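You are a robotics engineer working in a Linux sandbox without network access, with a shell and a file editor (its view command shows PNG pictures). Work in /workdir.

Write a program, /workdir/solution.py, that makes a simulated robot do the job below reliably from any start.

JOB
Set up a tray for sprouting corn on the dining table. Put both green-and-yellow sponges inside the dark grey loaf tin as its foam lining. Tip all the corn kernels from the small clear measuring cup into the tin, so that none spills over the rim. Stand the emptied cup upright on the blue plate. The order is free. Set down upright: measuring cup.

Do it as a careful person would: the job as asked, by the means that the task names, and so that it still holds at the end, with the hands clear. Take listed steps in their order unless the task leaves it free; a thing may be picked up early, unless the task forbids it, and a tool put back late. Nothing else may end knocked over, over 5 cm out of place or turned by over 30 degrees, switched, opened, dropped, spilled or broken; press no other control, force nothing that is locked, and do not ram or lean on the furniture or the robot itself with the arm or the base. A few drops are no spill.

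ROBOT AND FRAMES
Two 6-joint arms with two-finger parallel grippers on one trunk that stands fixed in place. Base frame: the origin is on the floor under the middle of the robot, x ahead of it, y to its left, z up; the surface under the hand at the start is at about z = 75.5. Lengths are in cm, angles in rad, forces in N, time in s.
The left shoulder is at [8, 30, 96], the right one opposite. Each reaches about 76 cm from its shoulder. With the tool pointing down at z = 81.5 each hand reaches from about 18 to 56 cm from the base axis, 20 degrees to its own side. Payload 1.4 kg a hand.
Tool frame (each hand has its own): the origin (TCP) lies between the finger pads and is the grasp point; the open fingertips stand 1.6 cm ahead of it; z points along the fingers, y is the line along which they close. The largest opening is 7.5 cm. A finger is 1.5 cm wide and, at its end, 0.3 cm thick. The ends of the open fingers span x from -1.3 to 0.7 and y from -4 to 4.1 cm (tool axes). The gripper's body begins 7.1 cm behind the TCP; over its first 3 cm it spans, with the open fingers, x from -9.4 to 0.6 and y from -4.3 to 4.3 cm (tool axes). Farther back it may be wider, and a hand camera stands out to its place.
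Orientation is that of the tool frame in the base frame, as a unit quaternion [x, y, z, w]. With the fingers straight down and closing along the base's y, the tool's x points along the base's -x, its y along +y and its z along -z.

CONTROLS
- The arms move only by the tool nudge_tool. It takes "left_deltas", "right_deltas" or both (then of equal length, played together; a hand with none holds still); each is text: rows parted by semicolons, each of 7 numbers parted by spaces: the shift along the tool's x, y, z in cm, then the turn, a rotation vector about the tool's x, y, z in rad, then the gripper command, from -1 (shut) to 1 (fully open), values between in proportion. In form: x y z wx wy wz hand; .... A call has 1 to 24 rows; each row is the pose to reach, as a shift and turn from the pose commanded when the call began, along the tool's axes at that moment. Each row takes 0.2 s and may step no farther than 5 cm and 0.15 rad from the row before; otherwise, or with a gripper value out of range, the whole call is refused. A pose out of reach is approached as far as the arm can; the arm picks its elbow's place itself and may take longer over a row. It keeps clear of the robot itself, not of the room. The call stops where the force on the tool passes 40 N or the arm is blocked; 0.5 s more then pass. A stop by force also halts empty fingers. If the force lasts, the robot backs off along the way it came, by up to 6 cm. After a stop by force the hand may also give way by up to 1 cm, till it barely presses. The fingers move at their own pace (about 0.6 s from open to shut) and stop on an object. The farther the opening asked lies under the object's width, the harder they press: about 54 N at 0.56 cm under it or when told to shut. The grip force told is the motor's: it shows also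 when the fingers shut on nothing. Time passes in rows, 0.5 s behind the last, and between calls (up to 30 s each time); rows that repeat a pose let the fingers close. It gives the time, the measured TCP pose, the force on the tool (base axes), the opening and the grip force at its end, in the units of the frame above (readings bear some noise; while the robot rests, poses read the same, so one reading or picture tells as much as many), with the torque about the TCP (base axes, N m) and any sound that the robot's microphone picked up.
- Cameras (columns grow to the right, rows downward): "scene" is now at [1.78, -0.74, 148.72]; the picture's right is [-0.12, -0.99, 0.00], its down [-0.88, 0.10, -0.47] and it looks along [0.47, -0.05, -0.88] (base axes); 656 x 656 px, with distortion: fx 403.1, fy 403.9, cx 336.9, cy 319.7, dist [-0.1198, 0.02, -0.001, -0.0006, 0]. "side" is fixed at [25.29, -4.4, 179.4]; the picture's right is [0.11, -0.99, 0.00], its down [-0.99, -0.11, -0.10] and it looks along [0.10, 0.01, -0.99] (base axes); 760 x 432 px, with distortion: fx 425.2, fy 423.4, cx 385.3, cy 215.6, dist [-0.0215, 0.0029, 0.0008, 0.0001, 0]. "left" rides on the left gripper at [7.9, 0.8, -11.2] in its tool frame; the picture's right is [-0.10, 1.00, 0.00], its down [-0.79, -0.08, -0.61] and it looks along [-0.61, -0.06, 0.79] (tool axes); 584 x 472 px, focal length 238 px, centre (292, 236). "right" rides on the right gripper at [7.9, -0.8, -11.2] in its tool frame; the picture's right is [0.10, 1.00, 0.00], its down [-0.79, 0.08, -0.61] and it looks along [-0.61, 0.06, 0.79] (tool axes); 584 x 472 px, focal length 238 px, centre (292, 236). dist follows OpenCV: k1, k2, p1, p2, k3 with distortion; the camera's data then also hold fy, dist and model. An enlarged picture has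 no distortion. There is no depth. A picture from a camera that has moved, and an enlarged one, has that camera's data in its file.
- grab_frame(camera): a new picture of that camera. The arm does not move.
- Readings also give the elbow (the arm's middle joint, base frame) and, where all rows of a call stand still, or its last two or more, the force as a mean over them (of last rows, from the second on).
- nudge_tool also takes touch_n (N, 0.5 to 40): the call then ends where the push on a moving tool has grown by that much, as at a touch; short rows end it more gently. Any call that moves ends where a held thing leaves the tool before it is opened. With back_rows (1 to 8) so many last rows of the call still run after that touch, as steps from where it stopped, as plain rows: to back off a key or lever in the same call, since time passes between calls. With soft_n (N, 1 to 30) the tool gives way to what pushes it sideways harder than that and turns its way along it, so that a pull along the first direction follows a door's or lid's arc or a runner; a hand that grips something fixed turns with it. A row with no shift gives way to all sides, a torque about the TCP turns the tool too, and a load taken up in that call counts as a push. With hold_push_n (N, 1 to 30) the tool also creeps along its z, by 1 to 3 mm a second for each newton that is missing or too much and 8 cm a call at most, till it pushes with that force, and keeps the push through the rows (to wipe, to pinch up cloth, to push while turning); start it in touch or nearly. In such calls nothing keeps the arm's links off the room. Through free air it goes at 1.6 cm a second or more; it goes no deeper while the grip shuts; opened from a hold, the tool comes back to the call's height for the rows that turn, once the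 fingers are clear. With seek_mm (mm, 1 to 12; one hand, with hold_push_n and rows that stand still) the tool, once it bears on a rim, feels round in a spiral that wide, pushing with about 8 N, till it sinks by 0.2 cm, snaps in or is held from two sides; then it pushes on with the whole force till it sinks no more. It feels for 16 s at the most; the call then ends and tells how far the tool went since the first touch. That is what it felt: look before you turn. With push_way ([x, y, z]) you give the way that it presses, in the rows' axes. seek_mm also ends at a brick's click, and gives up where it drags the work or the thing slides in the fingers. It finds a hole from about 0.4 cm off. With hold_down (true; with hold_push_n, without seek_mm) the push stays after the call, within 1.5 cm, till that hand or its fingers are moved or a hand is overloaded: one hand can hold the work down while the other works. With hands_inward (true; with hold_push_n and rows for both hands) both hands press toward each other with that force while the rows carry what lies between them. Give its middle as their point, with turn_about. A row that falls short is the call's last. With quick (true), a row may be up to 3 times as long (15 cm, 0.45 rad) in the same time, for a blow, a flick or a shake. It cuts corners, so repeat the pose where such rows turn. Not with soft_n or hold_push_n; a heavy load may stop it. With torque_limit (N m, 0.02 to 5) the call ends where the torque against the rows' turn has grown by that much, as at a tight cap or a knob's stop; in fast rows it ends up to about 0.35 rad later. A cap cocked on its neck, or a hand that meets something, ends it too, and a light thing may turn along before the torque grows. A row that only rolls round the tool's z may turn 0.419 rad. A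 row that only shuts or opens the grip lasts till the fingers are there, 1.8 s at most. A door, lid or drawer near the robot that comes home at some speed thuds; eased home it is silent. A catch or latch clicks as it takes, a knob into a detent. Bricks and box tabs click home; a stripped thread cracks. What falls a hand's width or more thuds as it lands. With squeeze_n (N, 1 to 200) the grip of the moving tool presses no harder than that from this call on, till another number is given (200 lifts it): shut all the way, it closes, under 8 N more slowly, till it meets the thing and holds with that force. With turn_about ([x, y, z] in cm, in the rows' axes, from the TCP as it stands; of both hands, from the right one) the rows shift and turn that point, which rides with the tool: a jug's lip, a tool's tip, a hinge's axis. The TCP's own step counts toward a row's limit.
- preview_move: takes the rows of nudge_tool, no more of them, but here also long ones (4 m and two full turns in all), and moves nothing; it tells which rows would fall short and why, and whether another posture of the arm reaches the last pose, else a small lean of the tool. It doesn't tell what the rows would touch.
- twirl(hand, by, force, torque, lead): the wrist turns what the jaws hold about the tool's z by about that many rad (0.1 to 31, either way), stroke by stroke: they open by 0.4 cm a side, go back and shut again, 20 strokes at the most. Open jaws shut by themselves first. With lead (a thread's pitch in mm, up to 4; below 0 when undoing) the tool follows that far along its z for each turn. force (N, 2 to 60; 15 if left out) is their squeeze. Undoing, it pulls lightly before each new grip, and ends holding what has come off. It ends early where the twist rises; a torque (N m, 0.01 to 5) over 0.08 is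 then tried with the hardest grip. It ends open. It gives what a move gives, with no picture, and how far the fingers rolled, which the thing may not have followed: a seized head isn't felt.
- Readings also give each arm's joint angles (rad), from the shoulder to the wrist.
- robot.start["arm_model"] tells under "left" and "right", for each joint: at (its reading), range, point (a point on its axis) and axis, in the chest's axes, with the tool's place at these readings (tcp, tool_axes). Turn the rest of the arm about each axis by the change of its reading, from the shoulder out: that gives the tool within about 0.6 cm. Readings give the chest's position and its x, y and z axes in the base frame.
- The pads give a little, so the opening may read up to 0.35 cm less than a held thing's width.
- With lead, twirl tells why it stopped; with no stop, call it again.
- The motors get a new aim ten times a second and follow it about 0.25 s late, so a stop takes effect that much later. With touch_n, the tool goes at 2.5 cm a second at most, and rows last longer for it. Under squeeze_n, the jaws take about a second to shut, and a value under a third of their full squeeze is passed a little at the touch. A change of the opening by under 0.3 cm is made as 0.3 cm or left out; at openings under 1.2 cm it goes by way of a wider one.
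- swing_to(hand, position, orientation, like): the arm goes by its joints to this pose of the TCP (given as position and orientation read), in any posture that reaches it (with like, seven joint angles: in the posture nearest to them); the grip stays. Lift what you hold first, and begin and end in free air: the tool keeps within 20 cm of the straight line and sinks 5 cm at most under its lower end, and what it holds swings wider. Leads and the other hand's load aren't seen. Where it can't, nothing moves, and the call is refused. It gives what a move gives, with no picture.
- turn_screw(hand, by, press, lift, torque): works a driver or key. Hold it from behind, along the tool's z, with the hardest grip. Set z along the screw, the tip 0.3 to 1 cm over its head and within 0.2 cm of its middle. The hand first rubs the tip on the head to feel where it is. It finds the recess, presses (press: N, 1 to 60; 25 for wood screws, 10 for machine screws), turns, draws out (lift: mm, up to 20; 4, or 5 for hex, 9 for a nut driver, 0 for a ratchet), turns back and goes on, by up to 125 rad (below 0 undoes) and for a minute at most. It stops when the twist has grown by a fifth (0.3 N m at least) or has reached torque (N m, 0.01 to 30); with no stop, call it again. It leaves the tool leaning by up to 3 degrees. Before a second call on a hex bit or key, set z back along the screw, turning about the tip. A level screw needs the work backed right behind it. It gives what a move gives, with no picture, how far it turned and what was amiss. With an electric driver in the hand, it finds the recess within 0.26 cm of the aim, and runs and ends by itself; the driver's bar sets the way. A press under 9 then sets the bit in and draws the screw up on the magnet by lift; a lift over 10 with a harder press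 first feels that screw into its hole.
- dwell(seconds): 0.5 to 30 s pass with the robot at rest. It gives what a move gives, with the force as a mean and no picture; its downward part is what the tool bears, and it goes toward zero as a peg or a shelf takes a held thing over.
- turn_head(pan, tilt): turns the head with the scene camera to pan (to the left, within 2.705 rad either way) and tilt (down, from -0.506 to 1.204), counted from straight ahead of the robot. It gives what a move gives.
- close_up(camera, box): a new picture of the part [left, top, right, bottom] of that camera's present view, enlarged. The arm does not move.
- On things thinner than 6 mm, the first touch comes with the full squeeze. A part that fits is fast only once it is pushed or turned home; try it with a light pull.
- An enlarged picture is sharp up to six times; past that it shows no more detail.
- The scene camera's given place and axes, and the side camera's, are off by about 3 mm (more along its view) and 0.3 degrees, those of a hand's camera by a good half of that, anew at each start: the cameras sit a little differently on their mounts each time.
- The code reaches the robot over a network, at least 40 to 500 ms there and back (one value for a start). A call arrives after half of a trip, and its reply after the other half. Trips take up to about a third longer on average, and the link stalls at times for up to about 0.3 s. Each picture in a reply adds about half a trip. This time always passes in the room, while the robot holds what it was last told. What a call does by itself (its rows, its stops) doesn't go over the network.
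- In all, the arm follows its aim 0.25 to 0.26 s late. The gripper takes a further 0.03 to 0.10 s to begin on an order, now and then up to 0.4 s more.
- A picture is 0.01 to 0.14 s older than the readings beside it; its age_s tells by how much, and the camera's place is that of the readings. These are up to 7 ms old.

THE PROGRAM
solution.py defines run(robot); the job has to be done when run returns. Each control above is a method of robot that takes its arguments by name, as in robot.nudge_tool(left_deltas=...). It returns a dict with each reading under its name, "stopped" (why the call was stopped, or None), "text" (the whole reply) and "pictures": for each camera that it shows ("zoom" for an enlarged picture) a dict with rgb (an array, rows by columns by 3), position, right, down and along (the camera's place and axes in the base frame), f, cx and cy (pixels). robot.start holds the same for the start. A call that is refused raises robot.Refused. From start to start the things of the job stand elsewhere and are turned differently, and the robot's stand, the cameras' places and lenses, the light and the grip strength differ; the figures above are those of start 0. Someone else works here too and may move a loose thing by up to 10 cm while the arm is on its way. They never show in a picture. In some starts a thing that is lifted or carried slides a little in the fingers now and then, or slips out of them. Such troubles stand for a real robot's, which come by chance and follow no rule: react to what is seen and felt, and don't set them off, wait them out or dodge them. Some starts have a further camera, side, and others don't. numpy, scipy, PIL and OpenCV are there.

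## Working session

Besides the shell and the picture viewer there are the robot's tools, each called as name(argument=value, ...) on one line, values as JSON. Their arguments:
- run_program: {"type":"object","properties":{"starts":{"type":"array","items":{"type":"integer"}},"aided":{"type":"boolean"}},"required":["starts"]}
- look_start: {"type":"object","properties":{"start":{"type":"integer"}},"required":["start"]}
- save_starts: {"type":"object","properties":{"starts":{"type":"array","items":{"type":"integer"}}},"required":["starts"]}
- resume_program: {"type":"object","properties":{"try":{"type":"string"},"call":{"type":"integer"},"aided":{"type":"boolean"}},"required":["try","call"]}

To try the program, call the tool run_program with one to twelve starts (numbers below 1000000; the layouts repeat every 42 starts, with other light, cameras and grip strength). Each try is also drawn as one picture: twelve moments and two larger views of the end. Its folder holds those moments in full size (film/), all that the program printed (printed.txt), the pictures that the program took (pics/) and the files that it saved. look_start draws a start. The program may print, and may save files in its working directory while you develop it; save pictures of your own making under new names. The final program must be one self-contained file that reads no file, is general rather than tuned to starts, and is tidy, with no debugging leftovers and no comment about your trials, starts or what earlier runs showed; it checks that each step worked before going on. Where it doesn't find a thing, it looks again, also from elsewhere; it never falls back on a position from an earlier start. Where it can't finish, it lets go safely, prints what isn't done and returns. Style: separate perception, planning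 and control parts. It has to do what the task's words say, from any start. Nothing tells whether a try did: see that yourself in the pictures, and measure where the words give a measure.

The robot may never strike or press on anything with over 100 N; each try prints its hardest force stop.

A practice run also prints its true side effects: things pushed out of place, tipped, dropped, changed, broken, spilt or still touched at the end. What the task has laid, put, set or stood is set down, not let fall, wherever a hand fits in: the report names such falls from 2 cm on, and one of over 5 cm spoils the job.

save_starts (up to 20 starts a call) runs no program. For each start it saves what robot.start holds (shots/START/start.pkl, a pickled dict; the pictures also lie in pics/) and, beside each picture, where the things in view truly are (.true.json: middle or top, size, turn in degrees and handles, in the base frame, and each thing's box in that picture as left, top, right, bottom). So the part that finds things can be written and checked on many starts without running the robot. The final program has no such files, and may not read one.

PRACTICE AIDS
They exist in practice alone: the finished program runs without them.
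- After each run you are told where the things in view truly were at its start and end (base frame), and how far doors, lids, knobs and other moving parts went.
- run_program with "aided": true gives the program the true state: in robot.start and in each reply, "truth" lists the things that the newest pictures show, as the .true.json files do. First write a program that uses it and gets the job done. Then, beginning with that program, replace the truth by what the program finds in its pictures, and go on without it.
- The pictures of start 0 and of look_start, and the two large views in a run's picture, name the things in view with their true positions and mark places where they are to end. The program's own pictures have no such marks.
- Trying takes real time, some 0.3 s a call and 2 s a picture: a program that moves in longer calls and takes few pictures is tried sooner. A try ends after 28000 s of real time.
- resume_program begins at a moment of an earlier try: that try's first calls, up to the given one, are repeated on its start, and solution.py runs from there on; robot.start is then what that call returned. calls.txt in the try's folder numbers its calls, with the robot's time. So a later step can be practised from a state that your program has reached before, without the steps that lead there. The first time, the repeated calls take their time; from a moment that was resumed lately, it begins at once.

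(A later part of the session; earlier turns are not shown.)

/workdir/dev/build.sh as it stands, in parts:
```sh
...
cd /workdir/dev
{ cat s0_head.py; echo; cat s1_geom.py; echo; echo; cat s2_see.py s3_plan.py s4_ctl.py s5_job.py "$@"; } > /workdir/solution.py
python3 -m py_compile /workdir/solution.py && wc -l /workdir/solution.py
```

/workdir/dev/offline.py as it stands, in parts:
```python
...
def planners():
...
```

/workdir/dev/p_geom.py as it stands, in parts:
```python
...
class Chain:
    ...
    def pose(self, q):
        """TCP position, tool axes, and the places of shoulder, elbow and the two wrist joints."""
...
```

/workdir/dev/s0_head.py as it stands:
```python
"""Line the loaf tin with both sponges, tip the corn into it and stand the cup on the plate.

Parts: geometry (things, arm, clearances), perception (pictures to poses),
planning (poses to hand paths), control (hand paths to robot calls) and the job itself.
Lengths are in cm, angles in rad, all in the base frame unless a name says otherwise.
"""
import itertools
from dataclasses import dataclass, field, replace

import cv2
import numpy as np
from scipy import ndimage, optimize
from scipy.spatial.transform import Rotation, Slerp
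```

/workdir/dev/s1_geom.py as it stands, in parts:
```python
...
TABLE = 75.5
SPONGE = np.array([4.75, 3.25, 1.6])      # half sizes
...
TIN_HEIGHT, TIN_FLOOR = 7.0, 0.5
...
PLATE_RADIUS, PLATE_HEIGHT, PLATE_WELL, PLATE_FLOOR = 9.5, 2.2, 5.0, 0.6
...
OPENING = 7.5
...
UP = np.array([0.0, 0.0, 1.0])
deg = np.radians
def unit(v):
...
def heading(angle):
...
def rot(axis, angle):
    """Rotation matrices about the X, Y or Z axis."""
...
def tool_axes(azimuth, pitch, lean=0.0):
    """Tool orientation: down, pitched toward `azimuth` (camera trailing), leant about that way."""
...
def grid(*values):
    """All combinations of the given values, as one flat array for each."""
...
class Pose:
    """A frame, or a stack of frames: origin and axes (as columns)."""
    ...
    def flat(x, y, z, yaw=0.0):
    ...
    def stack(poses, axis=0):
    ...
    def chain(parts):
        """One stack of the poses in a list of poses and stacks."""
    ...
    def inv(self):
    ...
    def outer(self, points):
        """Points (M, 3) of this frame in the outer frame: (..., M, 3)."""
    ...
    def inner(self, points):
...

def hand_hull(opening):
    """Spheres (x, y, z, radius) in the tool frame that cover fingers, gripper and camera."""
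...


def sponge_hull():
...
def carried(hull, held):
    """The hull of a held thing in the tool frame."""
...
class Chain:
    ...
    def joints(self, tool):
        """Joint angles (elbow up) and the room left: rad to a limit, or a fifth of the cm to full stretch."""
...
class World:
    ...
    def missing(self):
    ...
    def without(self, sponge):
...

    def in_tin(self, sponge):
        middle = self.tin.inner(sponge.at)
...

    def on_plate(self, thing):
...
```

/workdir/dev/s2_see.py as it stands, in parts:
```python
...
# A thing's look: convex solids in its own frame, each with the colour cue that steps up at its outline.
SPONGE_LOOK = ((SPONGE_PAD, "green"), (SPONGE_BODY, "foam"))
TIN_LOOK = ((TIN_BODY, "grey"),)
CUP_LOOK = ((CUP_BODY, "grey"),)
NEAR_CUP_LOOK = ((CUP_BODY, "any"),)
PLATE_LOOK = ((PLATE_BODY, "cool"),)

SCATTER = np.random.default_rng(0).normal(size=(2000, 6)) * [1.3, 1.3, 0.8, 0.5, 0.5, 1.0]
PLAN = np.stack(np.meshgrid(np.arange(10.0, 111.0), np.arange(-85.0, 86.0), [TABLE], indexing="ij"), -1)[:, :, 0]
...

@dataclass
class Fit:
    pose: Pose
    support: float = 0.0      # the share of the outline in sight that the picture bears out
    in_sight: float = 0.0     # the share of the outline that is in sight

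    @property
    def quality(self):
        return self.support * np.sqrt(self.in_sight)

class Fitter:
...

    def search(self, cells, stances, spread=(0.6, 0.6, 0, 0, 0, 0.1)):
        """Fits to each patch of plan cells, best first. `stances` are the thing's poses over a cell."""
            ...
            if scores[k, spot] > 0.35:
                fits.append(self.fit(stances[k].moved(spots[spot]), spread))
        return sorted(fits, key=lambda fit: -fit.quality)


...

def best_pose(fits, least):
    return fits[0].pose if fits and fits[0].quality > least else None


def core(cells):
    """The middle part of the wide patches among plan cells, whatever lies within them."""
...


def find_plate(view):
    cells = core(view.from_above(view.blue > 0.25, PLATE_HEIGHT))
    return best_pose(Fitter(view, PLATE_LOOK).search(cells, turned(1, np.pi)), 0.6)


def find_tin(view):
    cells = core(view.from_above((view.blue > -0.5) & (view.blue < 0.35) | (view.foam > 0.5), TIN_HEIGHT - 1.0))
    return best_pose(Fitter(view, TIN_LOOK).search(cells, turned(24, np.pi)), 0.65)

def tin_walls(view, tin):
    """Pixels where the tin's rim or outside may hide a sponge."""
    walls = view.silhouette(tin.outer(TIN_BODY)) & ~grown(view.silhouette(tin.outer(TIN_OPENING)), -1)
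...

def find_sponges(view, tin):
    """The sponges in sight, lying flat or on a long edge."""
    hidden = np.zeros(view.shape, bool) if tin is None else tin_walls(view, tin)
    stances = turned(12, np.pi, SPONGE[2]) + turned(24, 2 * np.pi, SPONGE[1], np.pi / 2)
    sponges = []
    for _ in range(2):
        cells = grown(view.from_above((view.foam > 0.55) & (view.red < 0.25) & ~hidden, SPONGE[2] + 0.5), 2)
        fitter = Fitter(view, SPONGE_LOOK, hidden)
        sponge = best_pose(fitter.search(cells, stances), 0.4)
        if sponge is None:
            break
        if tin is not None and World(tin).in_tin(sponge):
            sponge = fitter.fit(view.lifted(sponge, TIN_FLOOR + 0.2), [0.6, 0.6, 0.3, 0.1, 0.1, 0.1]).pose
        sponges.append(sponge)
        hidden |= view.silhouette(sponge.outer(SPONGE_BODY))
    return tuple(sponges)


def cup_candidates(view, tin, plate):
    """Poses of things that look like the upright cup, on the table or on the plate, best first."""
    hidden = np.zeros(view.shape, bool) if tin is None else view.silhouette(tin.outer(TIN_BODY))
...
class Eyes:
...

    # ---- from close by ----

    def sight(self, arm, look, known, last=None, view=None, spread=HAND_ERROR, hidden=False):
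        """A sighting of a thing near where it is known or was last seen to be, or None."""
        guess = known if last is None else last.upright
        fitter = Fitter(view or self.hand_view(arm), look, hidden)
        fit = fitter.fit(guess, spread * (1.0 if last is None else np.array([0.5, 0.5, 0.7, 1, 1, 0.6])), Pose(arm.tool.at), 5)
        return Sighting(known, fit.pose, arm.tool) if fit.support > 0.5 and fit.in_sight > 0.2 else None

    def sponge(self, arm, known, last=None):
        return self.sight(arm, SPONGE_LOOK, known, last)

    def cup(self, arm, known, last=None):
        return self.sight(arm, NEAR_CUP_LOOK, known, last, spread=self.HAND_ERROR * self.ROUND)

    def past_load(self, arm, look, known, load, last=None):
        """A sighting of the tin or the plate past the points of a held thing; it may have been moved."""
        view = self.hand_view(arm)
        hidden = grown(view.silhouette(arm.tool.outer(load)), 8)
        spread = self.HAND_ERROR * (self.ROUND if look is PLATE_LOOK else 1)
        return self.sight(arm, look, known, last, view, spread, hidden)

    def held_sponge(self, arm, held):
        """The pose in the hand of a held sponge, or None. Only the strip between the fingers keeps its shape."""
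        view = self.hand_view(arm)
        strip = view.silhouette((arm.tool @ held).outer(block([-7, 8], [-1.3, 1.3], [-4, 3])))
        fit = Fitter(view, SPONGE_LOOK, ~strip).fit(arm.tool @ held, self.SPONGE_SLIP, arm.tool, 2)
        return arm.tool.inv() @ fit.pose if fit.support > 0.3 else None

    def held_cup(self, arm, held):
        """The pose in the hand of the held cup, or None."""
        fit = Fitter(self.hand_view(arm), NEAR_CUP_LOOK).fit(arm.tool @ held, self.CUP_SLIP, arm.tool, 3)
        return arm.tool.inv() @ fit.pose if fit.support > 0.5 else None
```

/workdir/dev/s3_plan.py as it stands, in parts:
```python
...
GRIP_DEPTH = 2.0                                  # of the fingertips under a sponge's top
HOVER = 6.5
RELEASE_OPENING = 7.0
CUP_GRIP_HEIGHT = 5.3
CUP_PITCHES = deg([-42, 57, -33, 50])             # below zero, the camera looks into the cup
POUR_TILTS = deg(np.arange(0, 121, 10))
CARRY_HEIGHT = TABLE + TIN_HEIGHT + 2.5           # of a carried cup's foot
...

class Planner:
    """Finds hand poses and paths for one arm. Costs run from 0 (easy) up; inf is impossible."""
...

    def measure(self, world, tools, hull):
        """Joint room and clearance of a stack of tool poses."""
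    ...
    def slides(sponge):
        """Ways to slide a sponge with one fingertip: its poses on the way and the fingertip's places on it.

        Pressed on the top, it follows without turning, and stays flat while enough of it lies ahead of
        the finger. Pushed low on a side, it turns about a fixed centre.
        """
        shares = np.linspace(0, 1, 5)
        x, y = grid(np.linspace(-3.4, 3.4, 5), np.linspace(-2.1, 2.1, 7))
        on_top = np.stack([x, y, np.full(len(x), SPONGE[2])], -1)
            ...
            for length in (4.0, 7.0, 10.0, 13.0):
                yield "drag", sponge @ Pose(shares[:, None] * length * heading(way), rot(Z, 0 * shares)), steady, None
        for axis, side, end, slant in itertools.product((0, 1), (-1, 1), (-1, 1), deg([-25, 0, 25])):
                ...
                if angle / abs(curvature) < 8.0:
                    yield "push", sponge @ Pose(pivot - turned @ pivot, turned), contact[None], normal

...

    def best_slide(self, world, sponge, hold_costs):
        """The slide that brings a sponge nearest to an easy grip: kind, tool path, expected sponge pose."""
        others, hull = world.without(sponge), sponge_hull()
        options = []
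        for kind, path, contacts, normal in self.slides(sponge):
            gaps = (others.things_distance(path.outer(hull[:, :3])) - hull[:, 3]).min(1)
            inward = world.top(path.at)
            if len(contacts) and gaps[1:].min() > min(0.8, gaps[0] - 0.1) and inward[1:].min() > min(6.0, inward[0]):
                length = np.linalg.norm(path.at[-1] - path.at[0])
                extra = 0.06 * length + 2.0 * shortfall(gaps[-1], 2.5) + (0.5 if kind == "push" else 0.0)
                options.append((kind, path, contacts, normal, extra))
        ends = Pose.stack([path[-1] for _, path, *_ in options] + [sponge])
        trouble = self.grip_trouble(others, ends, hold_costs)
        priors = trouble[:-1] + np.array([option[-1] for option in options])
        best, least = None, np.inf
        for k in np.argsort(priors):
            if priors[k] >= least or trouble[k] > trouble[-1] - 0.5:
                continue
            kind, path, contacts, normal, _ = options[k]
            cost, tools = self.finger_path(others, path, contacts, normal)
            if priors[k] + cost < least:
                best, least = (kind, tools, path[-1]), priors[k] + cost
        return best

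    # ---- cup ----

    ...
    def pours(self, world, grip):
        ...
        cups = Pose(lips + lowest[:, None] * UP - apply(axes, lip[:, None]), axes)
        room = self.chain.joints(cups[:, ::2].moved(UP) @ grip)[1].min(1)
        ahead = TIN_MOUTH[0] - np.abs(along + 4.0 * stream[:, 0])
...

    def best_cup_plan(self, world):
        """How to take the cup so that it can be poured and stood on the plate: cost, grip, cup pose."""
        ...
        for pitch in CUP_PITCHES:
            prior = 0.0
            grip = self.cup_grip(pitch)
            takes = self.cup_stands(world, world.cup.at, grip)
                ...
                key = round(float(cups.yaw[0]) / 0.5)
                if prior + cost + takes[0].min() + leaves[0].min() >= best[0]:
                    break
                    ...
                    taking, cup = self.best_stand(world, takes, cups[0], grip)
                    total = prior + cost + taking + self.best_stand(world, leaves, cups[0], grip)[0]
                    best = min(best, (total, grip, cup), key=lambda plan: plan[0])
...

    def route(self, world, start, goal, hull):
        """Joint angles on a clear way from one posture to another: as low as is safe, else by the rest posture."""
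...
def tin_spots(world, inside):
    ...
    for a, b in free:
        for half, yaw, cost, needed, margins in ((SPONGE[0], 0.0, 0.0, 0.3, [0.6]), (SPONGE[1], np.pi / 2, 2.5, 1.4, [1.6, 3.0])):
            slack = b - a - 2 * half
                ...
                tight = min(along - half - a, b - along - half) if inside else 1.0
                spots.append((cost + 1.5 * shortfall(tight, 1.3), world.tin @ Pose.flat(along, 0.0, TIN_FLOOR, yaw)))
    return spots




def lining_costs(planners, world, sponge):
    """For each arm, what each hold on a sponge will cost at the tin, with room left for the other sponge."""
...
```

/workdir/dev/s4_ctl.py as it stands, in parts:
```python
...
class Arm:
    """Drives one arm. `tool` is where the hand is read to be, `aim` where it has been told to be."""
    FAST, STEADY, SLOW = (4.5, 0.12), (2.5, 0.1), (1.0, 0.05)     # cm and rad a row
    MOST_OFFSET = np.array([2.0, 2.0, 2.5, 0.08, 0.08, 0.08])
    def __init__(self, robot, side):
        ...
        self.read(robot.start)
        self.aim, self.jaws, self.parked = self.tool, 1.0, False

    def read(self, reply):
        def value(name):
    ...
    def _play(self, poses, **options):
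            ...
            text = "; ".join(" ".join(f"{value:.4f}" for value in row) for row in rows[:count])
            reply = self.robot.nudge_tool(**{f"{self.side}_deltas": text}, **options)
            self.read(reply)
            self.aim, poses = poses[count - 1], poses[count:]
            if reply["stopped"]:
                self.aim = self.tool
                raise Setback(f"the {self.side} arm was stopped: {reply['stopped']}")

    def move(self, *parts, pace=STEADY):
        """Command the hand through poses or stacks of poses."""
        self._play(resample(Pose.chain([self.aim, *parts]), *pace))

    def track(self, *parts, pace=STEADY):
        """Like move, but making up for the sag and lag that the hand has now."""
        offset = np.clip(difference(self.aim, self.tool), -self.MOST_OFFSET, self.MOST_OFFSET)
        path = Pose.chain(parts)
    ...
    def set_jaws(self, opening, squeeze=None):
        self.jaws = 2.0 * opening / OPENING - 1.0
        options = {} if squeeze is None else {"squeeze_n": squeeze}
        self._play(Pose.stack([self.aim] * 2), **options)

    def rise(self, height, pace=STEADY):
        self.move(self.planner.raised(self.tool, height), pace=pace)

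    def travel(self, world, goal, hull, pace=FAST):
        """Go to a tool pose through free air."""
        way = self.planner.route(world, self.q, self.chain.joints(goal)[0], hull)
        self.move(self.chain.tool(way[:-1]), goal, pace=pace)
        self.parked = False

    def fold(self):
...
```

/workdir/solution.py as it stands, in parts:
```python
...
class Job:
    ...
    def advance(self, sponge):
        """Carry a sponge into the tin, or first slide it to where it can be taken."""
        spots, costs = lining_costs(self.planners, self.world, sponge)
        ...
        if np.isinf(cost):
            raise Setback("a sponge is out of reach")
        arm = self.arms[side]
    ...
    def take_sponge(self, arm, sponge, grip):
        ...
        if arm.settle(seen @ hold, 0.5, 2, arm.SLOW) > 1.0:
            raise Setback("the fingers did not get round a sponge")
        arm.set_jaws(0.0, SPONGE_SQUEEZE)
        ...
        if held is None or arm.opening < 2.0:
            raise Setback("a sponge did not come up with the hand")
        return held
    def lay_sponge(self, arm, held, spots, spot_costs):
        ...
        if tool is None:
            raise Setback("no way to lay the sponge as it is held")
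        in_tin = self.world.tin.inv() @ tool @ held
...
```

```bash
cd /workdir/dev; python3 - <<'E'
s=open('s2_see.py').read()
s=s.replace('''SPONGE_LOOK = ((SPONGE_PAD, "green"), (SPONGE_BODY, "foam"))
''','''SPONGE_LOOKS = [((SPONGE_PAD * [1, 1, up], "green"), (SPONGE_BODY * [1, 1, up], "foam")) for up in (1, -1)]
''')
i=s.index('def find_sponges('); j=s.index('def cup_candidates')
s=s[:i]+'''def find_sponges(view, tin):
    """The sponges in sight, lying flat or on a long edge. Their poses do not tell on which face the pad is."""
    hidden = np.zeros(view.shape, bool) if tin is None else tin_walls(view, tin)
    stances = turned(12, np.pi, SPONGE[2]) + turned(12, np.pi, SPONGE[1], np.pi / 2)
    sponges = []
    for _ in range(2):
        cells = grown(view.from_above((view.foam > 0.55) & (view.red < 0.25) & ~hidden, SPONGE[2] + 0.5), 2)
        fitters = [Fitter(view, look, hidden) for look in SPONGE_LOOKS]
        fit = best_fit([fit for fitter in fitters for fit in fitter.search(cells, stances)], 0.4)
        if fit is None:
            break
        if tin is not None and World(tin).in_tin(fit.pose):
            guess = view.lifted(fit.pose, TIN_FLOOR + 0.2)
            fit = best_fit([fitter.fit(guess, [0.6, 0.6, 0.3, 0.1, 0.1, 0.1]) for fitter in fitters], -1.0)
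        sponges.append(fit.pose)
        hidden |= view.silhouette(fit.pose.outer(SPONGE_BODY))
    return tuple(sponges)


'''+s[j:]
i=s.index('def best_pose('); j=s.index('def core(')
s=s[:i]+'''def best_fit(fits, least):
    return max((fit for fit in fits if fit.quality > least), key=lambda fit: fit.quality, default=None)


'''+s[j:]
s=s.replace("    return best_pose(Fitter(view, PLATE_LOOK).search(cells, turned(1, np.pi)), 0.6)","    fit = best_fit(Fitter(view, PLATE_LOOK).search(cells, turned(1, np.pi)), 0.6)\n    return fit and fit.pose")
s=s.replace("    return best_pose(Fitter(view, TIN_LOOK).search(cells, turned(24, np.pi)), 0.65)","    fit = best_fit(Fitter(view, TIN_LOOK).search(cells, turned(24, np.pi)), 0.68)\n    return fit and fit.pose")
s=s.replace('''    def search(self, cells, stances, spread=(0.6, 0.6, 0, 0, 0, 0.1)):''','''    def search(self, cells, stances, spread=(0.6, 0.6, 0, 0, 0, 0.1), frame=None):''').replace("self.fit(stances[k].moved(spots[spot]), spread))","self.fit(stances[k].moved(spots[spot]), spread, frame))")
i=s.index('    # ---- from close by')
s=s[:i]+'''    # ---- from close by ----

    def sight(self, arm, looks, known, last, spread):
        """A sighting of a thing near where it is known or was last seen to be, or None."""
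        view = self.hand_view(arm)
        guess, spread = (known, spread) if last is None else (last.upright, spread * [0.5, 0.5, 0.7, 1, 1, 0.6])
        fit = best_fit([Fitter(view, look).fit(guess, spread, Pose(arm.tool.at), 5) for look in looks], 0.3)
        return Sighting(known, fit.pose, arm.tool) if fit and fit.support > 0.55 else None

    def sponge(self, arm, known, last=None):
        return self.sight(arm, SPONGE_LOOKS, known, last, self.HAND_ERROR)

    def cup(self, arm, known, last=None):
        return self.sight(arm, [NEAR_CUP_LOOK], known, last, self.HAND_ERROR * self.ROUND)

    def past_load(self, arm, load, look, known, turns, spread):
        """A sighting of a large thing past the points of what the hand holds, also where it has been moved; or None."""
        view = self.hand_view(arm)
        fitter = Fitter(view, look, grown(view.silhouette(arm.tool.outer(load)), 8))
        cells = np.linalg.norm(PLAN - known.at, axis=-1) < 13.0
        stances = [Pose(np.zeros(3), rot(Z, known.yaw + turn)) for turn in turns]
        near = fitter.fit(known, spread, Pose(arm.tool.at), 5)
        far = [fit for fit in fitter.search(cells, stances, spread, Pose(arm.tool.at)) if fit.support > near.support + 0.1]
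        fit = best_fit(far or [near], 0.25)
        return Sighting(known, fit.pose, arm.tool) if fit and fit.support > 0.5 else None

    def tin(self, arm, load, known):
        return self.past_load(arm, load, TIN_LOOK, known, deg(np.arange(-42, 43, 6)), self.HAND_ERROR)

    def plate(self, arm, load, known):
        return self.past_load(arm, load, NEAR_PLATE_LOOK, known, [0.0], self.HAND_ERROR * self.ROUND)

    def held_sponge(self, arm, held):
        """The pose in the hand of a held sponge, or None. Only the strip between the fingers keeps its shape."""
        view = self.hand_view(arm)
        aside = ~view.silhouette((arm.tool @ held).outer(block([-7, 8], [-1.3, 1.3], [-4, 3])))
        fits = [Fitter(view, look, aside).fit(arm.tool @ held, self.SPONGE_SLIP, arm.tool, 3) for look in SPONGE_LOOKS]
        fit = best_fit(fits, 0.2)
        return fit and arm.tool.inv() @ fit.pose

    def held_cup(self, arm, held):
        """The pose in the hand of the held cup, or None."""
        fit = best_fit([Fitter(self.hand_view(arm), NEAR_CUP_LOOK).fit(arm.tool @ held, self.CUP_SLIP, arm.tool, 3)], 0.5)
        return fit and arm.tool.inv() @ fit.pose
'''
s=s.replace('''PLATE_LOOK = ((PLATE_BODY, "cool"),)
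''','''PLATE_LOOK = ((PLATE_BODY, "cool"),)
NEAR_PLATE_LOOK = ((PLATE_BODY, "cool"),)
''')
open('s2_see.py','w').write(s)

s=open('s1_geom.py').read()
s=s.replace('''    def in_tin(self, sponge):''','''    def with_tin(self, tin):
        """The world after the tin has been moved, with what is in it."""
        shift = tin @ self.tin.inv()
        return replace(self, tin=tin, sponges=tuple(shift @ s if self.in_tin(s) else s for s in self.sponges))

    def in_tin(self, sponge):''')
s=s.replace('''def hand_hull(opening):''','''def levelled(pose, z=None):
    return Pose.flat(pose.at[0], pose.at[1], pose.at[2] if z is None else z, pose.yaw)


def on_edge(sponge):
    return abs(sponge.axes[2, 2]) < 0.5


def hand_hull(opening):''')
open('s1_geom.py','w').write(s)

s=open('s3_plan.py').read()
s=s.replace("POUR_TILTS = deg(np.arange(0, 121, 10))","POUR_TILTS = deg(np.arange(0, 131, 10))")
s=s.replace("            prior = 0.0\n","").replace("if prior + cost + takes","if cost + takes").replace("total = prior + cost + taking","total = cost + taking")
s=s.replace("room = self.chain.joints(cups[:, ::2].moved(UP) @ grip)[1].min(1)","room = self.chain.joints(cups[:, 1::2].moved(UP) @ grip)[1].min(1)")
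s=s.replace('''        for half, yaw, cost, needed, margins in ((SPONGE[0], 0.0, 0.0, 0.3, [0.6]), (SPONGE[1], np.pi / 2, 2.5, 1.4, [1.6, 3.0])):''',
'''        for half, yaw, bed, needed, margins in ((SPONGE[0], 0.0, 0.0, 0.3, [0.6]), (SPONGE[1], np.pi / 2, 0.4, 1.4, [1.6, 3.0])):''')
s=s.replace("spots.append((cost + 1.5 * shortfall(tight, 1.3), world.tin @ Pose.flat(along, 0.0, TIN_FLOOR, yaw)))","spots.append((2.0 * bed + 1.5 * shortfall(tight, 1.3), world.tin @ Pose.flat(along, 0.0, TIN_FLOOR + bed, yaw)))")
s=s.replace("    return spots\n\n\n\n\ndef","    return spots\n\n\ndef")
s=s.replace('''        """Ways to slide a sponge with one fingertip: its poses on the way and the fingertip's places on it.

        Pressed on the top, it follows without turning, and stays flat while enough of it lies ahead of
        the finger. Pushed low on a side, it turns about a fixed centre.
        """
        shares = np.linspace(0, 1, 5)
''','''        """Ways to move a sponge with one fingertip: its poses on the way, the fingertip's places on it, their normal.

        Pressed on the top, it follows without turning, and stays flat while enough of it lies ahead of
        the finger. Pushed low on a side, it turns about a fixed centre. One on its edge is tipped over.
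        """
        shares = np.linspace(0, 1, 5)
        if on_edge(sponge):
            for side in (-1, 1):
                path = sponge.moved(5.0 * side * shares[:, None] * sponge.axes[:, 2])
                yield path, np.array([[x, 2.0, -side * SPONGE[2]] for x in (-1.5, 0.0, 1.5)]), -side * UP
            return
''')
s=s.replace('''yield "drag", sponge @''','''yield sponge @''').replace('''yield "push", sponge @''','''yield sponge @''')
i=s.index('    def best_slide('); j=s.index('    # ---- cup ----')
s=s[:i]+'''    def best_slide(self, world, sponge, hold_costs):
        """The slide that brings a sponge nearest to an easy grip, or None."""
        others, hull = world.without(sponge), sponge_hull()
        options = []
        for path, contacts, normal in self.slides(sponge):
            gaps = (others.things_distance(path.outer(hull[:, :3])) - hull[:, 3]).min(1)
            inward = world.top(path.at)
            if len(contacts) and gaps[1:].min() > min(0.8, gaps[0] - 0.1) and inward[1:].min() >= min(7.0, inward[0]):
                length = np.linalg.norm(path.at[-1] - path.at[0])
                extra = 0.06 * length + 2.0 * shortfall(gaps[-1], 2.5) + (0.0 if normal is None else 0.5)
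                options.append((path, contacts, normal, extra))
        ends = Pose.stack([levelled(path[-1], TABLE + SPONGE[2]) for path, *_ in options] + [sponge])
        trouble = self.grip_trouble(others, ends, hold_costs)
        priors = trouble[:-1] + np.array([option[-1] for option in options])
        best, least = None, np.inf
        for k in np.argsort(priors):
            if priors[k] < least and (on_edge(sponge) or trouble[k] < trouble[-1] - 0.5):
                path, contacts, normal, _ = options[k]
                cost, tools = self.finger_path(others, path, contacts, normal)
                if priors[k] + cost < least:
                    best, least = Slide(tools, normal is None, ends[k]), priors[k] + cost
        return best

'''+s[j:]
s=s.replace('''class Planner:''','''@dataclass
class Slide:
    """A fingertip's way with a sponge: two tool poses that lead to it, then those in touch."""
    tools: Pose
    from_above: bool
    end: Pose


class Planner:''')
open('s3_plan.py','w').write(s)

s=open('s4_ctl.py').read()
s=s.replace('''        self.aim, self.jaws, self.parked = self.tool, 1.0, False
''','''        self.aim, self.jaws, self.parked = self.tool, 1.0, False
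        self.trail = []       # the aims since the jaws last moved
''')
s=s.replace('''            reply = self.robot.nudge_tool(**{f"{self.side}_deltas": text}, **options)
            self.read(reply)
            self.aim, poses = poses[count - 1], poses[count:]
            if reply["stopped"]:
                self.aim = self.tool
                raise Setback(f"the {self.side} arm was stopped: {reply['stopped']}")
''','''            try:
                reply = self.robot.nudge_tool(**{f"{self.side}_deltas": text}, **options)
            except self.robot.Refused as refusal:
                raise Setback(f"a move was refused: {refusal}") from refusal
            self.read(reply)
            if reply["stopped"]:
                self.aim = self.tool
                raise Setback(f"the {self.side} arm was stopped: {reply['stopped']}")
            self.trail.append(poses[:count])
            self.aim, poses = poses[count - 1], poses[count:]
            if "out of reach" in reply["text"]:
                self.aim = self.tool
                poses = resample(Pose.chain([self.aim, poses]), *self.FAST) if len(poses) else poses
''')
s=s.replace('''        self.jaws = 2.0 * opening / OPENING - 1.0
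        options = {} if squeeze is None else {"squeeze_n": squeeze}
        self._play(Pose.stack([self.aim] * 2), **options)
''','''        jaws = 2.0 * opening / OPENING - 1.0
        if jaws != self.jaws:
            self.jaws, self.trail = jaws, []
            self._play(self.aim[None], **({} if squeeze is None else {"squeeze_n": squeeze}))

    @property
    def holds_something(self):
        return self.jaws < 0 and self.opening > 1.5

    def retrace(self):
        """Go back to where the jaws last moved."""
        self.move(*(poses[::-1] for poses in self.trail[::-1]))
''')
open('s4_ctl.py','w').write(s)
E
cat > s5_job.py <<'E'


# ======================================================================================
# The job
# ======================================================================================

SQUEEZE = 15.0


def expect(value, complaint):
    if value is None or value is False:
        raise Setback(complaint)
    return value


def in_place(sighting, name):
    expect(sighting is not None and not sighting.moved, f"{name} is not where it was")
    return sighting


class Job:
    def __init__(self, robot):
        self.arms = {side: Arm(robot, side) for side in ("left", "right")}
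        self.planners = {side: arm.planner for side, arm in self.arms.items()}
        self.eyes = Eyes(robot, list(self.arms.values()))
        self.world = World()

    def do(self):
        """Survey the table and do the next step, till all is done or the tries for it are used up."""
        tries = {self.advance_sponge: 12, self.empty_cup: 4}
        for arm in self.arms.values():
            arm.fold()
        for _ in range(sum(tries.values()) + 3):
            try:
                self.survey()
                step = next((step for step in self.open_steps() if tries[step]), None)
                if step is None:
                    break
                tries[step] -= 1
                step()
            except Setback as why:
                print(f"Setback: {why}.")
                self.let_go()
        for shortcoming in self.shortcomings():
            print(f"Not done: {shortcoming}.")

    def loose_sponges(self):
        return [s for s in self.world.sponges if not self.world.in_tin(s)]

    def cup_is_done(self):
        return self.world.on_plate(self.world.cup) and not self.world.corn

    def open_steps(self):
        if self.world.tin and self.loose_sponges():
            yield self.advance_sponge
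        if self.world.tin and self.world.cup and self.world.plate and not self.cup_is_done():
            yield self.empty_cup

    def shortcomings(self):
        texts = {self.advance_sponge: "a sponge is not in the tin", self.empty_cup: "the cup does not stand empty on the plate"}
        return [f"{name} was not found" for name in self.world.missing()] + [texts[step] for step in self.open_steps()]

    def survey(self):
        for arm in self.arms.values():
            arm.park(self.world)
        self.world = self.eyes.survey()
        if self.world.tin and len(self.world.sponges) < 2:
            self.look_round_tin()

    def look_round_tin(self):
        """Look with a hand camera for a sponge that the head cannot see."""
        arm = self.by_distance(self.world.tin.at)[0]
        arm.travel(self.world, expect(arm.planner.lookout(self.world), "no way to look round the tin"), hand_hull(arm.opening))
        known = self.world.sponges
        found = [s for s in self.eyes.sponges_round(arm, self.world.tin) if all(np.linalg.norm(s.at - k.at) > 4.0 for k in known)]
        self.world = replace(self.world, sponges=(*known, *found)[:2])
        arm.park(self.world)

    def let_go(self):
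        """Put what is still held back where it was taken, and lift the hands clear."""
        for arm in self.arms.values():
            if not arm.parked:
                with suppress(Setback):
                    if arm.holds_something:
                        arm.retrace()
                with suppress(Setback):
                    if arm.holds_something:
                        arm.set_jaws(OPENING)
                    arm.rise(HOVER)

    def by_distance(self, place):
        return sorted(self.arms.values(), key=lambda arm: arm.planner.distance(place))

    # ---- sponges ----

    def advance_sponge(self):
        """Carry a sponge into the tin, or first slide it to where it can be taken."""
        for sponge in sorted(self.loose_sponges(), key=lambda s: min(p.distance(s.at) for p in self.planners.values())):
            side, plan = sponge_plan(self.planners, self.world, sponge)
            if isinstance(plan, Slide):
                return self.slide_sponge(self.arms[side], sponge, plan)
            if plan is not None:
                return self.lay_sponge(self.arms[side], self.take_sponge(self.arms[side], sponge, plan))
        raise Setback("a sponge is out of reach")

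    def slide_sponge(self, arm, sponge, slide):
        arm.set_jaws(0.0)
        arm.travel(self.world, slide.tools[0], hand_hull(0.0))
        seen = in_place(self.eyes.sponge(arm, sponge), "a sponge")
        arm.settle(seen.corrected(slide.tools[1]).moved(0.0 if slide.from_above else 2.5 * UP), 0.4, 2)
        seen = in_place(self.eyes.sponge(arm, sponge, seen) or seen, "a sponge")
        tools = seen.corrected(slide.tools)
        if slide.from_above:
            arm.track(tools[2].moved(-DRAG_DEPTH * UP), pace=arm.SLOW)
            arm.move(tools[3:].moved(arm.aim.at - tools.at[2]), pace=arm.SLOW)
        else:
            arm.settle(tools[1], 0.4, 2)
            arm.track(tools[2:], pace=arm.SLOW)
            arm.move(arm.tool.moved(1.2 * unit(tools.at[-2] - tools.at[-1])))
        arm.rise(HOVER)

    def straddle(self, arm, sponge, grip):
        """Lower the open fingers beside a sponge in stages, each only when they are seen to be in line with it."""
        heights, stage = (GRIP_DEPTH + 0.8, GRIP_DEPTH - 0.8, 0.0), 0
        seen = in_place(self.eyes.sponge(arm, sponge), "a sponge")
        for _ in range(8):
            arm.settle(seen.corrected(grip).moved(heights[stage] * UP), 0.3, 1, arm.SLOW if stage else arm.STEADY)
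            seen = in_place(self.eyes.sponge(arm, sponge, seen), "a sponge")
            miss = (arm.tool.at - seen.corrected(grip).at) @ seen.upright.axes
            if abs(miss[1]) > (0.3, 0.55, 0.9)[stage]:
                stage = 0
            elif stage < 2:
                stage += 1
            elif miss[2] < 0.6:
                return arm.tool.inv() @ seen.seen
        raise Setback("the fingers did not get round a sponge")

    def take_sponge(self, arm, sponge, grip):
        """Lift a sponge; tells its pose in the hand."""
        arm.set_jaws(OPENING)
        arm.travel(self.world, grip.moved(HOVER * UP), hand_hull(OPENING))
        self.straddle(arm, sponge, grip)
        arm.set_jaws(0.0, SQUEEZE)
        self.world = self.world.without(sponge)
        arm.rise(TIN_HEIGHT + 3.0)
        expect(arm.holds_something, "a sponge did not come up with the hand")
        return expect(self.eyes.held_sponge(arm, grip.inv() @ sponge), "a sponge is not held as it should be")

    def lay_sponge(self, arm, held):
        for _ in range(3):
            tool = expect(lining_pose(self.planners, arm.side, self.world, held), "no way to lay the sponge as it is held")
            hull = np.concatenate([hand_hull(2 * SPONGE[1]), carried(sponge_hull(), held)])
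            arm.travel(self.world, arm.planner.raised(tool, TIN_HEIGHT + 2.5)[-1], hull, arm.STEADY)
            tin = expect(self.eyes.tin(arm, held.outer(SPONGE_BODY), self.world.tin), "the tin is not where it was")
            planned, held = held, self.eyes.held_sponge(arm, held) or held
            if not tin.moved and np.linalg.norm(held.at - planned.at) < 1.0:
                break
            self.world = self.world.with_tin(levelled(tin.upright, TABLE))
        else:
            raise Setback("the tin or the sponge does not stay in place")
        tool = tool.moved((tool @ planned).at - (tool @ held).at)
        over_rim = (TABLE + TIN_HEIGHT + SPONGE[2] + 0.5 - (tool @ held).at[2]) * UP
        arm.settle(tin.corrected(tool.moved(over_rim)), 0.4, 2)
        again = self.eyes.tin(arm, held.outer(SPONGE_BODY), self.world.tin)
        tin = in_place(again or tin, "the tin")
        arm.settle(tin.corrected(tool.moved(over_rim / 2)), 0.5, 1, arm.SLOW)
        arm.settle(tin.corrected(tool), 0.5, 2, arm.SLOW)
        arm.set_jaws(RELEASE_OPENING)
        arm.rise(TIN_HEIGHT + 1.0, arm.SLOW)

    # ---- cup ----

    def empty_cup(self):
        for arm in self.by_distance(self.world.cup.at):
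            _, grip, cup = arm.planner.best_cup_plan(self.world)
            if grip is not None:
                grip = self.take_cup(arm, grip, cup)
                self.pour(arm, grip)
                return self.stand_cup(arm, self.cup_grip(arm, grip))
        raise Setback("the cup is out of reach")

    def cup_grip(self, arm, grip):
        """How the cup is held by now."""
        expect(arm.holds_something, "the cup is not in the hand")
        return (self.eyes.held_cup(arm, grip.inv()) or grip.inv()).inv()

    def take_cup(self, arm, grip, cup):
        arm.set_jaws(OPENING)
        arm.travel(self.world, (cup @ grip).moved(9.0 * UP), hand_hull(OPENING))
        seen = in_place(self.eyes.cup(arm, cup), "the cup")
        for height in (5.0, 0.0, 0.0):
            arm.settle(seen.corrected(cup @ grip).moved(height * UP), 0.4, 2)
            seen = in_place(self.eyes.cup(arm, cup, seen), "the cup")
            if np.linalg.norm(seen.corrected(cup @ grip).at - arm.tool.at) < 0.5:
                break
        arm.set_jaws(0.0, SQUEEZE)
        expect(abs(arm.opening - 4.7) < 0.8, "the fingers did not shut on the cup")
        self.world = replace(self.world, cup=None)
        arm.rise(CARRY_HEIGHT - cup.at[2])
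        return self.cup_grip(arm, grip)

    def pour(self, arm, grip):
        load = grip.inv().outer(CUP_BODY)
        for _ in range(3):
            way, cups = expect(arm.planner.best_pour(self.world, levelled(arm.tool @ grip.inv()), grip), "no way to pour")
            arm.move(way @ grip)
            tin = expect(self.eyes.tin(arm, load, self.world.tin), "the tin is not where it was")
            if not tin.moved:
                break
            self.world = self.world.with_tin(levelled(tin.upright, TABLE))
        else:
            raise Setback("the tin does not stay in place")
        tools = levelled(tin.upright, TABLE) @ self.world.tin.inv() @ cups @ grip
        arm.track(tools[:7])
        for first in range(7, len(tools), 2):
            arm.track(tools[first:first + 2], pace=arm.POURING)
        arm.wait(1.0)
        arm.track(tools[::-1])

    def stand_cup(self, arm, grip):
        load = grip.inv().outer(CUP_BODY)
        for _ in range(3):
            way, cup = expect(arm.planner.to_plate(self.world, levelled(arm.tool @ grip.inv()), grip), "no way to the plate")
            arm.move(way @ grip)
            plate = expect(self.eyes.plate(arm, load, self.world.plate), "the plate is not where it was")
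            if not plate.moved:
                break
            self.world = replace(self.world, plate=levelled(plate.upright, TABLE))
        else:
            raise Setback("the plate does not stay in place")
        arm.settle(plate.corrected(cup @ grip).moved(3.5 * UP), 0.5, 2)
        plate = in_place(self.eyes.plate(arm, load, self.world.plate) or plate, "the plate")
        arm.settle(plate.corrected(cup @ self.cup_grip(arm, grip)).moved(0.1 * UP), 0.5, 2, arm.SLOW)
        arm.set_jaws(OPENING)
        arm.rise(9.0)


def run(robot):
    Job(robot).do()
E
python3 - <<'E'
s=open('/workdir/dev/s0_head.py').read()
s=s.replace("import itertools\n","import itertools\nfrom contextlib import suppress\n").replace("from scipy import ndimage, optimize","from scipy import ndimage")
open('/workdir/dev/s0_head.py','w').write(s)
s=open('/workdir/dev/s4_ctl.py').read()
s=s.replace("FAST, STEADY, SLOW = (4.5, 0.12), (2.5, 0.1), (1.0, 0.05)  ","FAST, STEADY, SLOW, POURING = (4.5, 0.12), (2.5, 0.1), (1.0, 0.05), (1.0, 0.035)")
s=s.replace('''    def rise(self''','''    def wait(self, seconds):
        self.read(self.robot.dwell(seconds=seconds))

    def rise(self''')
open('/workdir/dev/s4_ctl.py','w').write(s)
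s=open('/workdir/dev/s3_plan.py').read()
s=s.replace("HOVER = 6.5\n","DRAG_DEPTH = 1.8                                  # of a fingertip that drags a sponge\nHOVER = 6.5\n")
s=s.replace('''    def measure(self''','''    def distance(self, place):
        return np.linalg.norm((place - self.chain.root)[:2])

    def measure(self''')
s=s.replace('''    def best_cup_plan(self''','''    def best_pour(self, world, cup, grip):
        """For the carried cup, the way to the tin and its poses while it is tipped, or None."""
        for _, cups in self.pours(world, grip)[:25]:
            way = self.carry(world, cup, cups[0], grip)
            if way is not None:
                return way, cups
        return None

    def to_plate(self, world, cup, grip):
        """For the carried cup, the way to above the plate and its pose on it, or None."""
        stand = self.best_stand(world, self.cup_stands(world, world.plate.at + PLATE_FLOOR * UP, grip), cup, grip)[1]
        way = stand and self.carry(world, cup, levelled(stand, CARRY_HEIGHT), grip)
        return way and (way, stand)

    def best_cup_plan(self''')
s=s.replace('''    def route(self''','''    def lookout(self, world):
        """A tool pose from which the hand camera looks down on the tin and what is round it, or None."""
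        pitch, back = grid(deg([-30, -15, 0, 15]), [-8.0, -4.0, 0.0, 5.0, 10.0, 15.0])
        bearing = np.arctan2(*(world.tin.at - self.chain.root)[1::-1])
        tools = Pose(world.tin.at + 20.0 * UP - back[:, None] * heading(bearing), tool_axes(bearing, pitch))
        cost = self.rate(world, tools[:, None], hand_hull(OPENING), least=2.0) + 0.1 * back + pitch
        return tools[cost.argmin()] if np.isfinite(cost.min()) else None

    def route(self''')
i=s.index('def lining_costs')
s=s[:i]+'''def lining_costs(planners, world):
    """The spots for the next sponge, their own costs, and for each arm what each hold will cost at each spot.

    The world is without that sponge. A spot's own cost also counts how well it leaves room for the other one.
    """
    waiting = [s for s in world.sponges if not world.in_tin(s)]
    own, spots = zip(*tin_spots(world, [s for s in world.sponges if world.in_tin(s)]))
    own = np.array(own)
    costs = {side: np.array([p.set_downs(world, spot, p.holds())[0] for spot in spots]) for side, p in planners.items()}
    if waiting:
        reach = {side: p.distance(waiting[0].at) for side, p in planners.items()}
        second = own + np.min([costs[side].min(1) for side in planners if reach[side] <= max(min(reach.values()), 58.0)], 0)
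        along = np.array([world.tin.inner(spot.at)[0] for spot in spots])
        half = np.array([np.abs(world.tin.axes[:, 0] @ spot.axes) @ SPONGE for spot in spots])
        fits = np.abs(along[:, None] - along) > half[:, None] + half + 0.3
        own = own + np.where(fits, np.minimum(second, 20.0), 30.0).min(1)
    return spots, own, costs


def sponge_plan(planners, world, sponge):
    """The arm that is to handle a sponge next, and its grip pose, or a slide if that pays, or None."""
    _, own, costs = lining_costs(planners, world.without(sponge))
    holds = {side: (own[:, None] + cost).min(0) for side, cost in costs.items()}
    grips = {side: p.best_grip(world, sponge, holds[side]) for side, p in planners.items()}
    side = min(grips, key=lambda name: grips[name][0])
    cost, grip = (np.inf, None) if on_edge(sponge) else grips[side]
    if not cost < holds[side].min() + 3.0:
        for other in sorted(planners, key=lambda name: planners[name].distance(sponge.at)):
            slide = planners[other].best_slide(world, sponge, holds[other]) if np.isfinite(holds[other].min()) else None
            if slide is not None:
                return other, slide
    return side, grip if np.isfinite(cost) else None


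def lining_pose(planners, side, world, held):
    """The tool pose at which an arm best lets go of the sponge that it holds, or None."""
    spots, own, _ = lining_costs(planners, world)
    options = [planners[side].set_downs(world, spot, held[None]) for spot in spots]
    return options[np.argmin(own + [costs[0] for costs, _ in options])][1][0]
'''
open('/workdir/dev/s3_plan.py','w').write(s)
E
cat t13.py t16.py
```

```text
from offline import *
PL=planners()
for s in range(42):
    w=truth_world(things(s)); t0=time.time(); o=[]
    w.sponges=tuple(w.tin@Pose.flat(u,0,2.3) for u in(-5,5))
    side='left' if w.cup.at[1]>0 else 'right'; pl=PL[side]
    for p in (-42,57,-33,50):
        CUP_PITCHES=deg([p]); import offline; offline.CUP_PITCHES=CUP_PITCHES
        c,grip,cup=pl.best_cup_plan(w)
        o.append(f"{p}: {c:4.1f} az{np.degrees(cup.yaw):5.0f}" if grip else f"{p}:     -       ")
    print(s,side,'%.1fs'%(time.time()-t0),' | '.join(o))
from offline import *
PL=planners()
for s in range(42):
    w=truth_world(things(s)); o=[]
    sps=sorted(w.sponges,key=lambda p:min(np.linalg.norm((p.at-pl.chain.root)[:2]) for pl in PL.values()))
    w.sponges=tuple(sps)
    for n in range(7):
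        loose=[p for p in w.sponges if not w.in_tin(p)]
        if not loose: break
        sp=loose[0]; t0=time.time()
        spots,costs=lining_costs(PL,w,sp)
        G={side:pl.best_grip(w,sp,costs[side].min(0)) for side,pl in PL.items()}
        side=min(G,key=lambda k:G[k][0]); c,tool=G[side]
        if np.isfinite(c) and c-costs[side].min()<3:
            held=tool.inv()@sp
            res=[(PL[side].set_downs(w.without(sp),spot,held[None])) for spot in spots]
            k=int(np.argmin([r[0][0]+costs[side][i].min() for i,r in enumerate(res)]))
            w.sponges=tuple(p for p in w.sponges if p is not sp)+(spots[k].moved(1.6*UP),)
            o.append(f"{side[0]} carry {c:.1f}/{costs[side].min():.1f} tilt{np.degrees(np.arccos(-tool.axes[2,2])):.0f} u{w.tin.inner(spots[k].at)[0]:.0f} {res[k][0][0]:.1f} ({time.time()-t0:.1f}s)")
        else:
            side=min(PL,key=lambda k:np.linalg.norm((sp.at-PL[k].chain.root)[:2]))
            sl=PL[side].best_slide(w,sp,costs[side].min(0))
            if sl is None: o.append(f'NO SLIDE grip {c:.1f}'); break
            kind,tools,end=sl
            w.sponges=(end,)+tuple(p for p in w.sponges if p is not sp)
            o.append(f"{side[0]} {kind} {(end.at-sp.at)[:2].round()} {np.degrees(wrap(end.yaw-sp.yaw)):.0f} ({time.time()-t0:.1f}s)")
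    print(s,' | '.join(o),flush=True)
```

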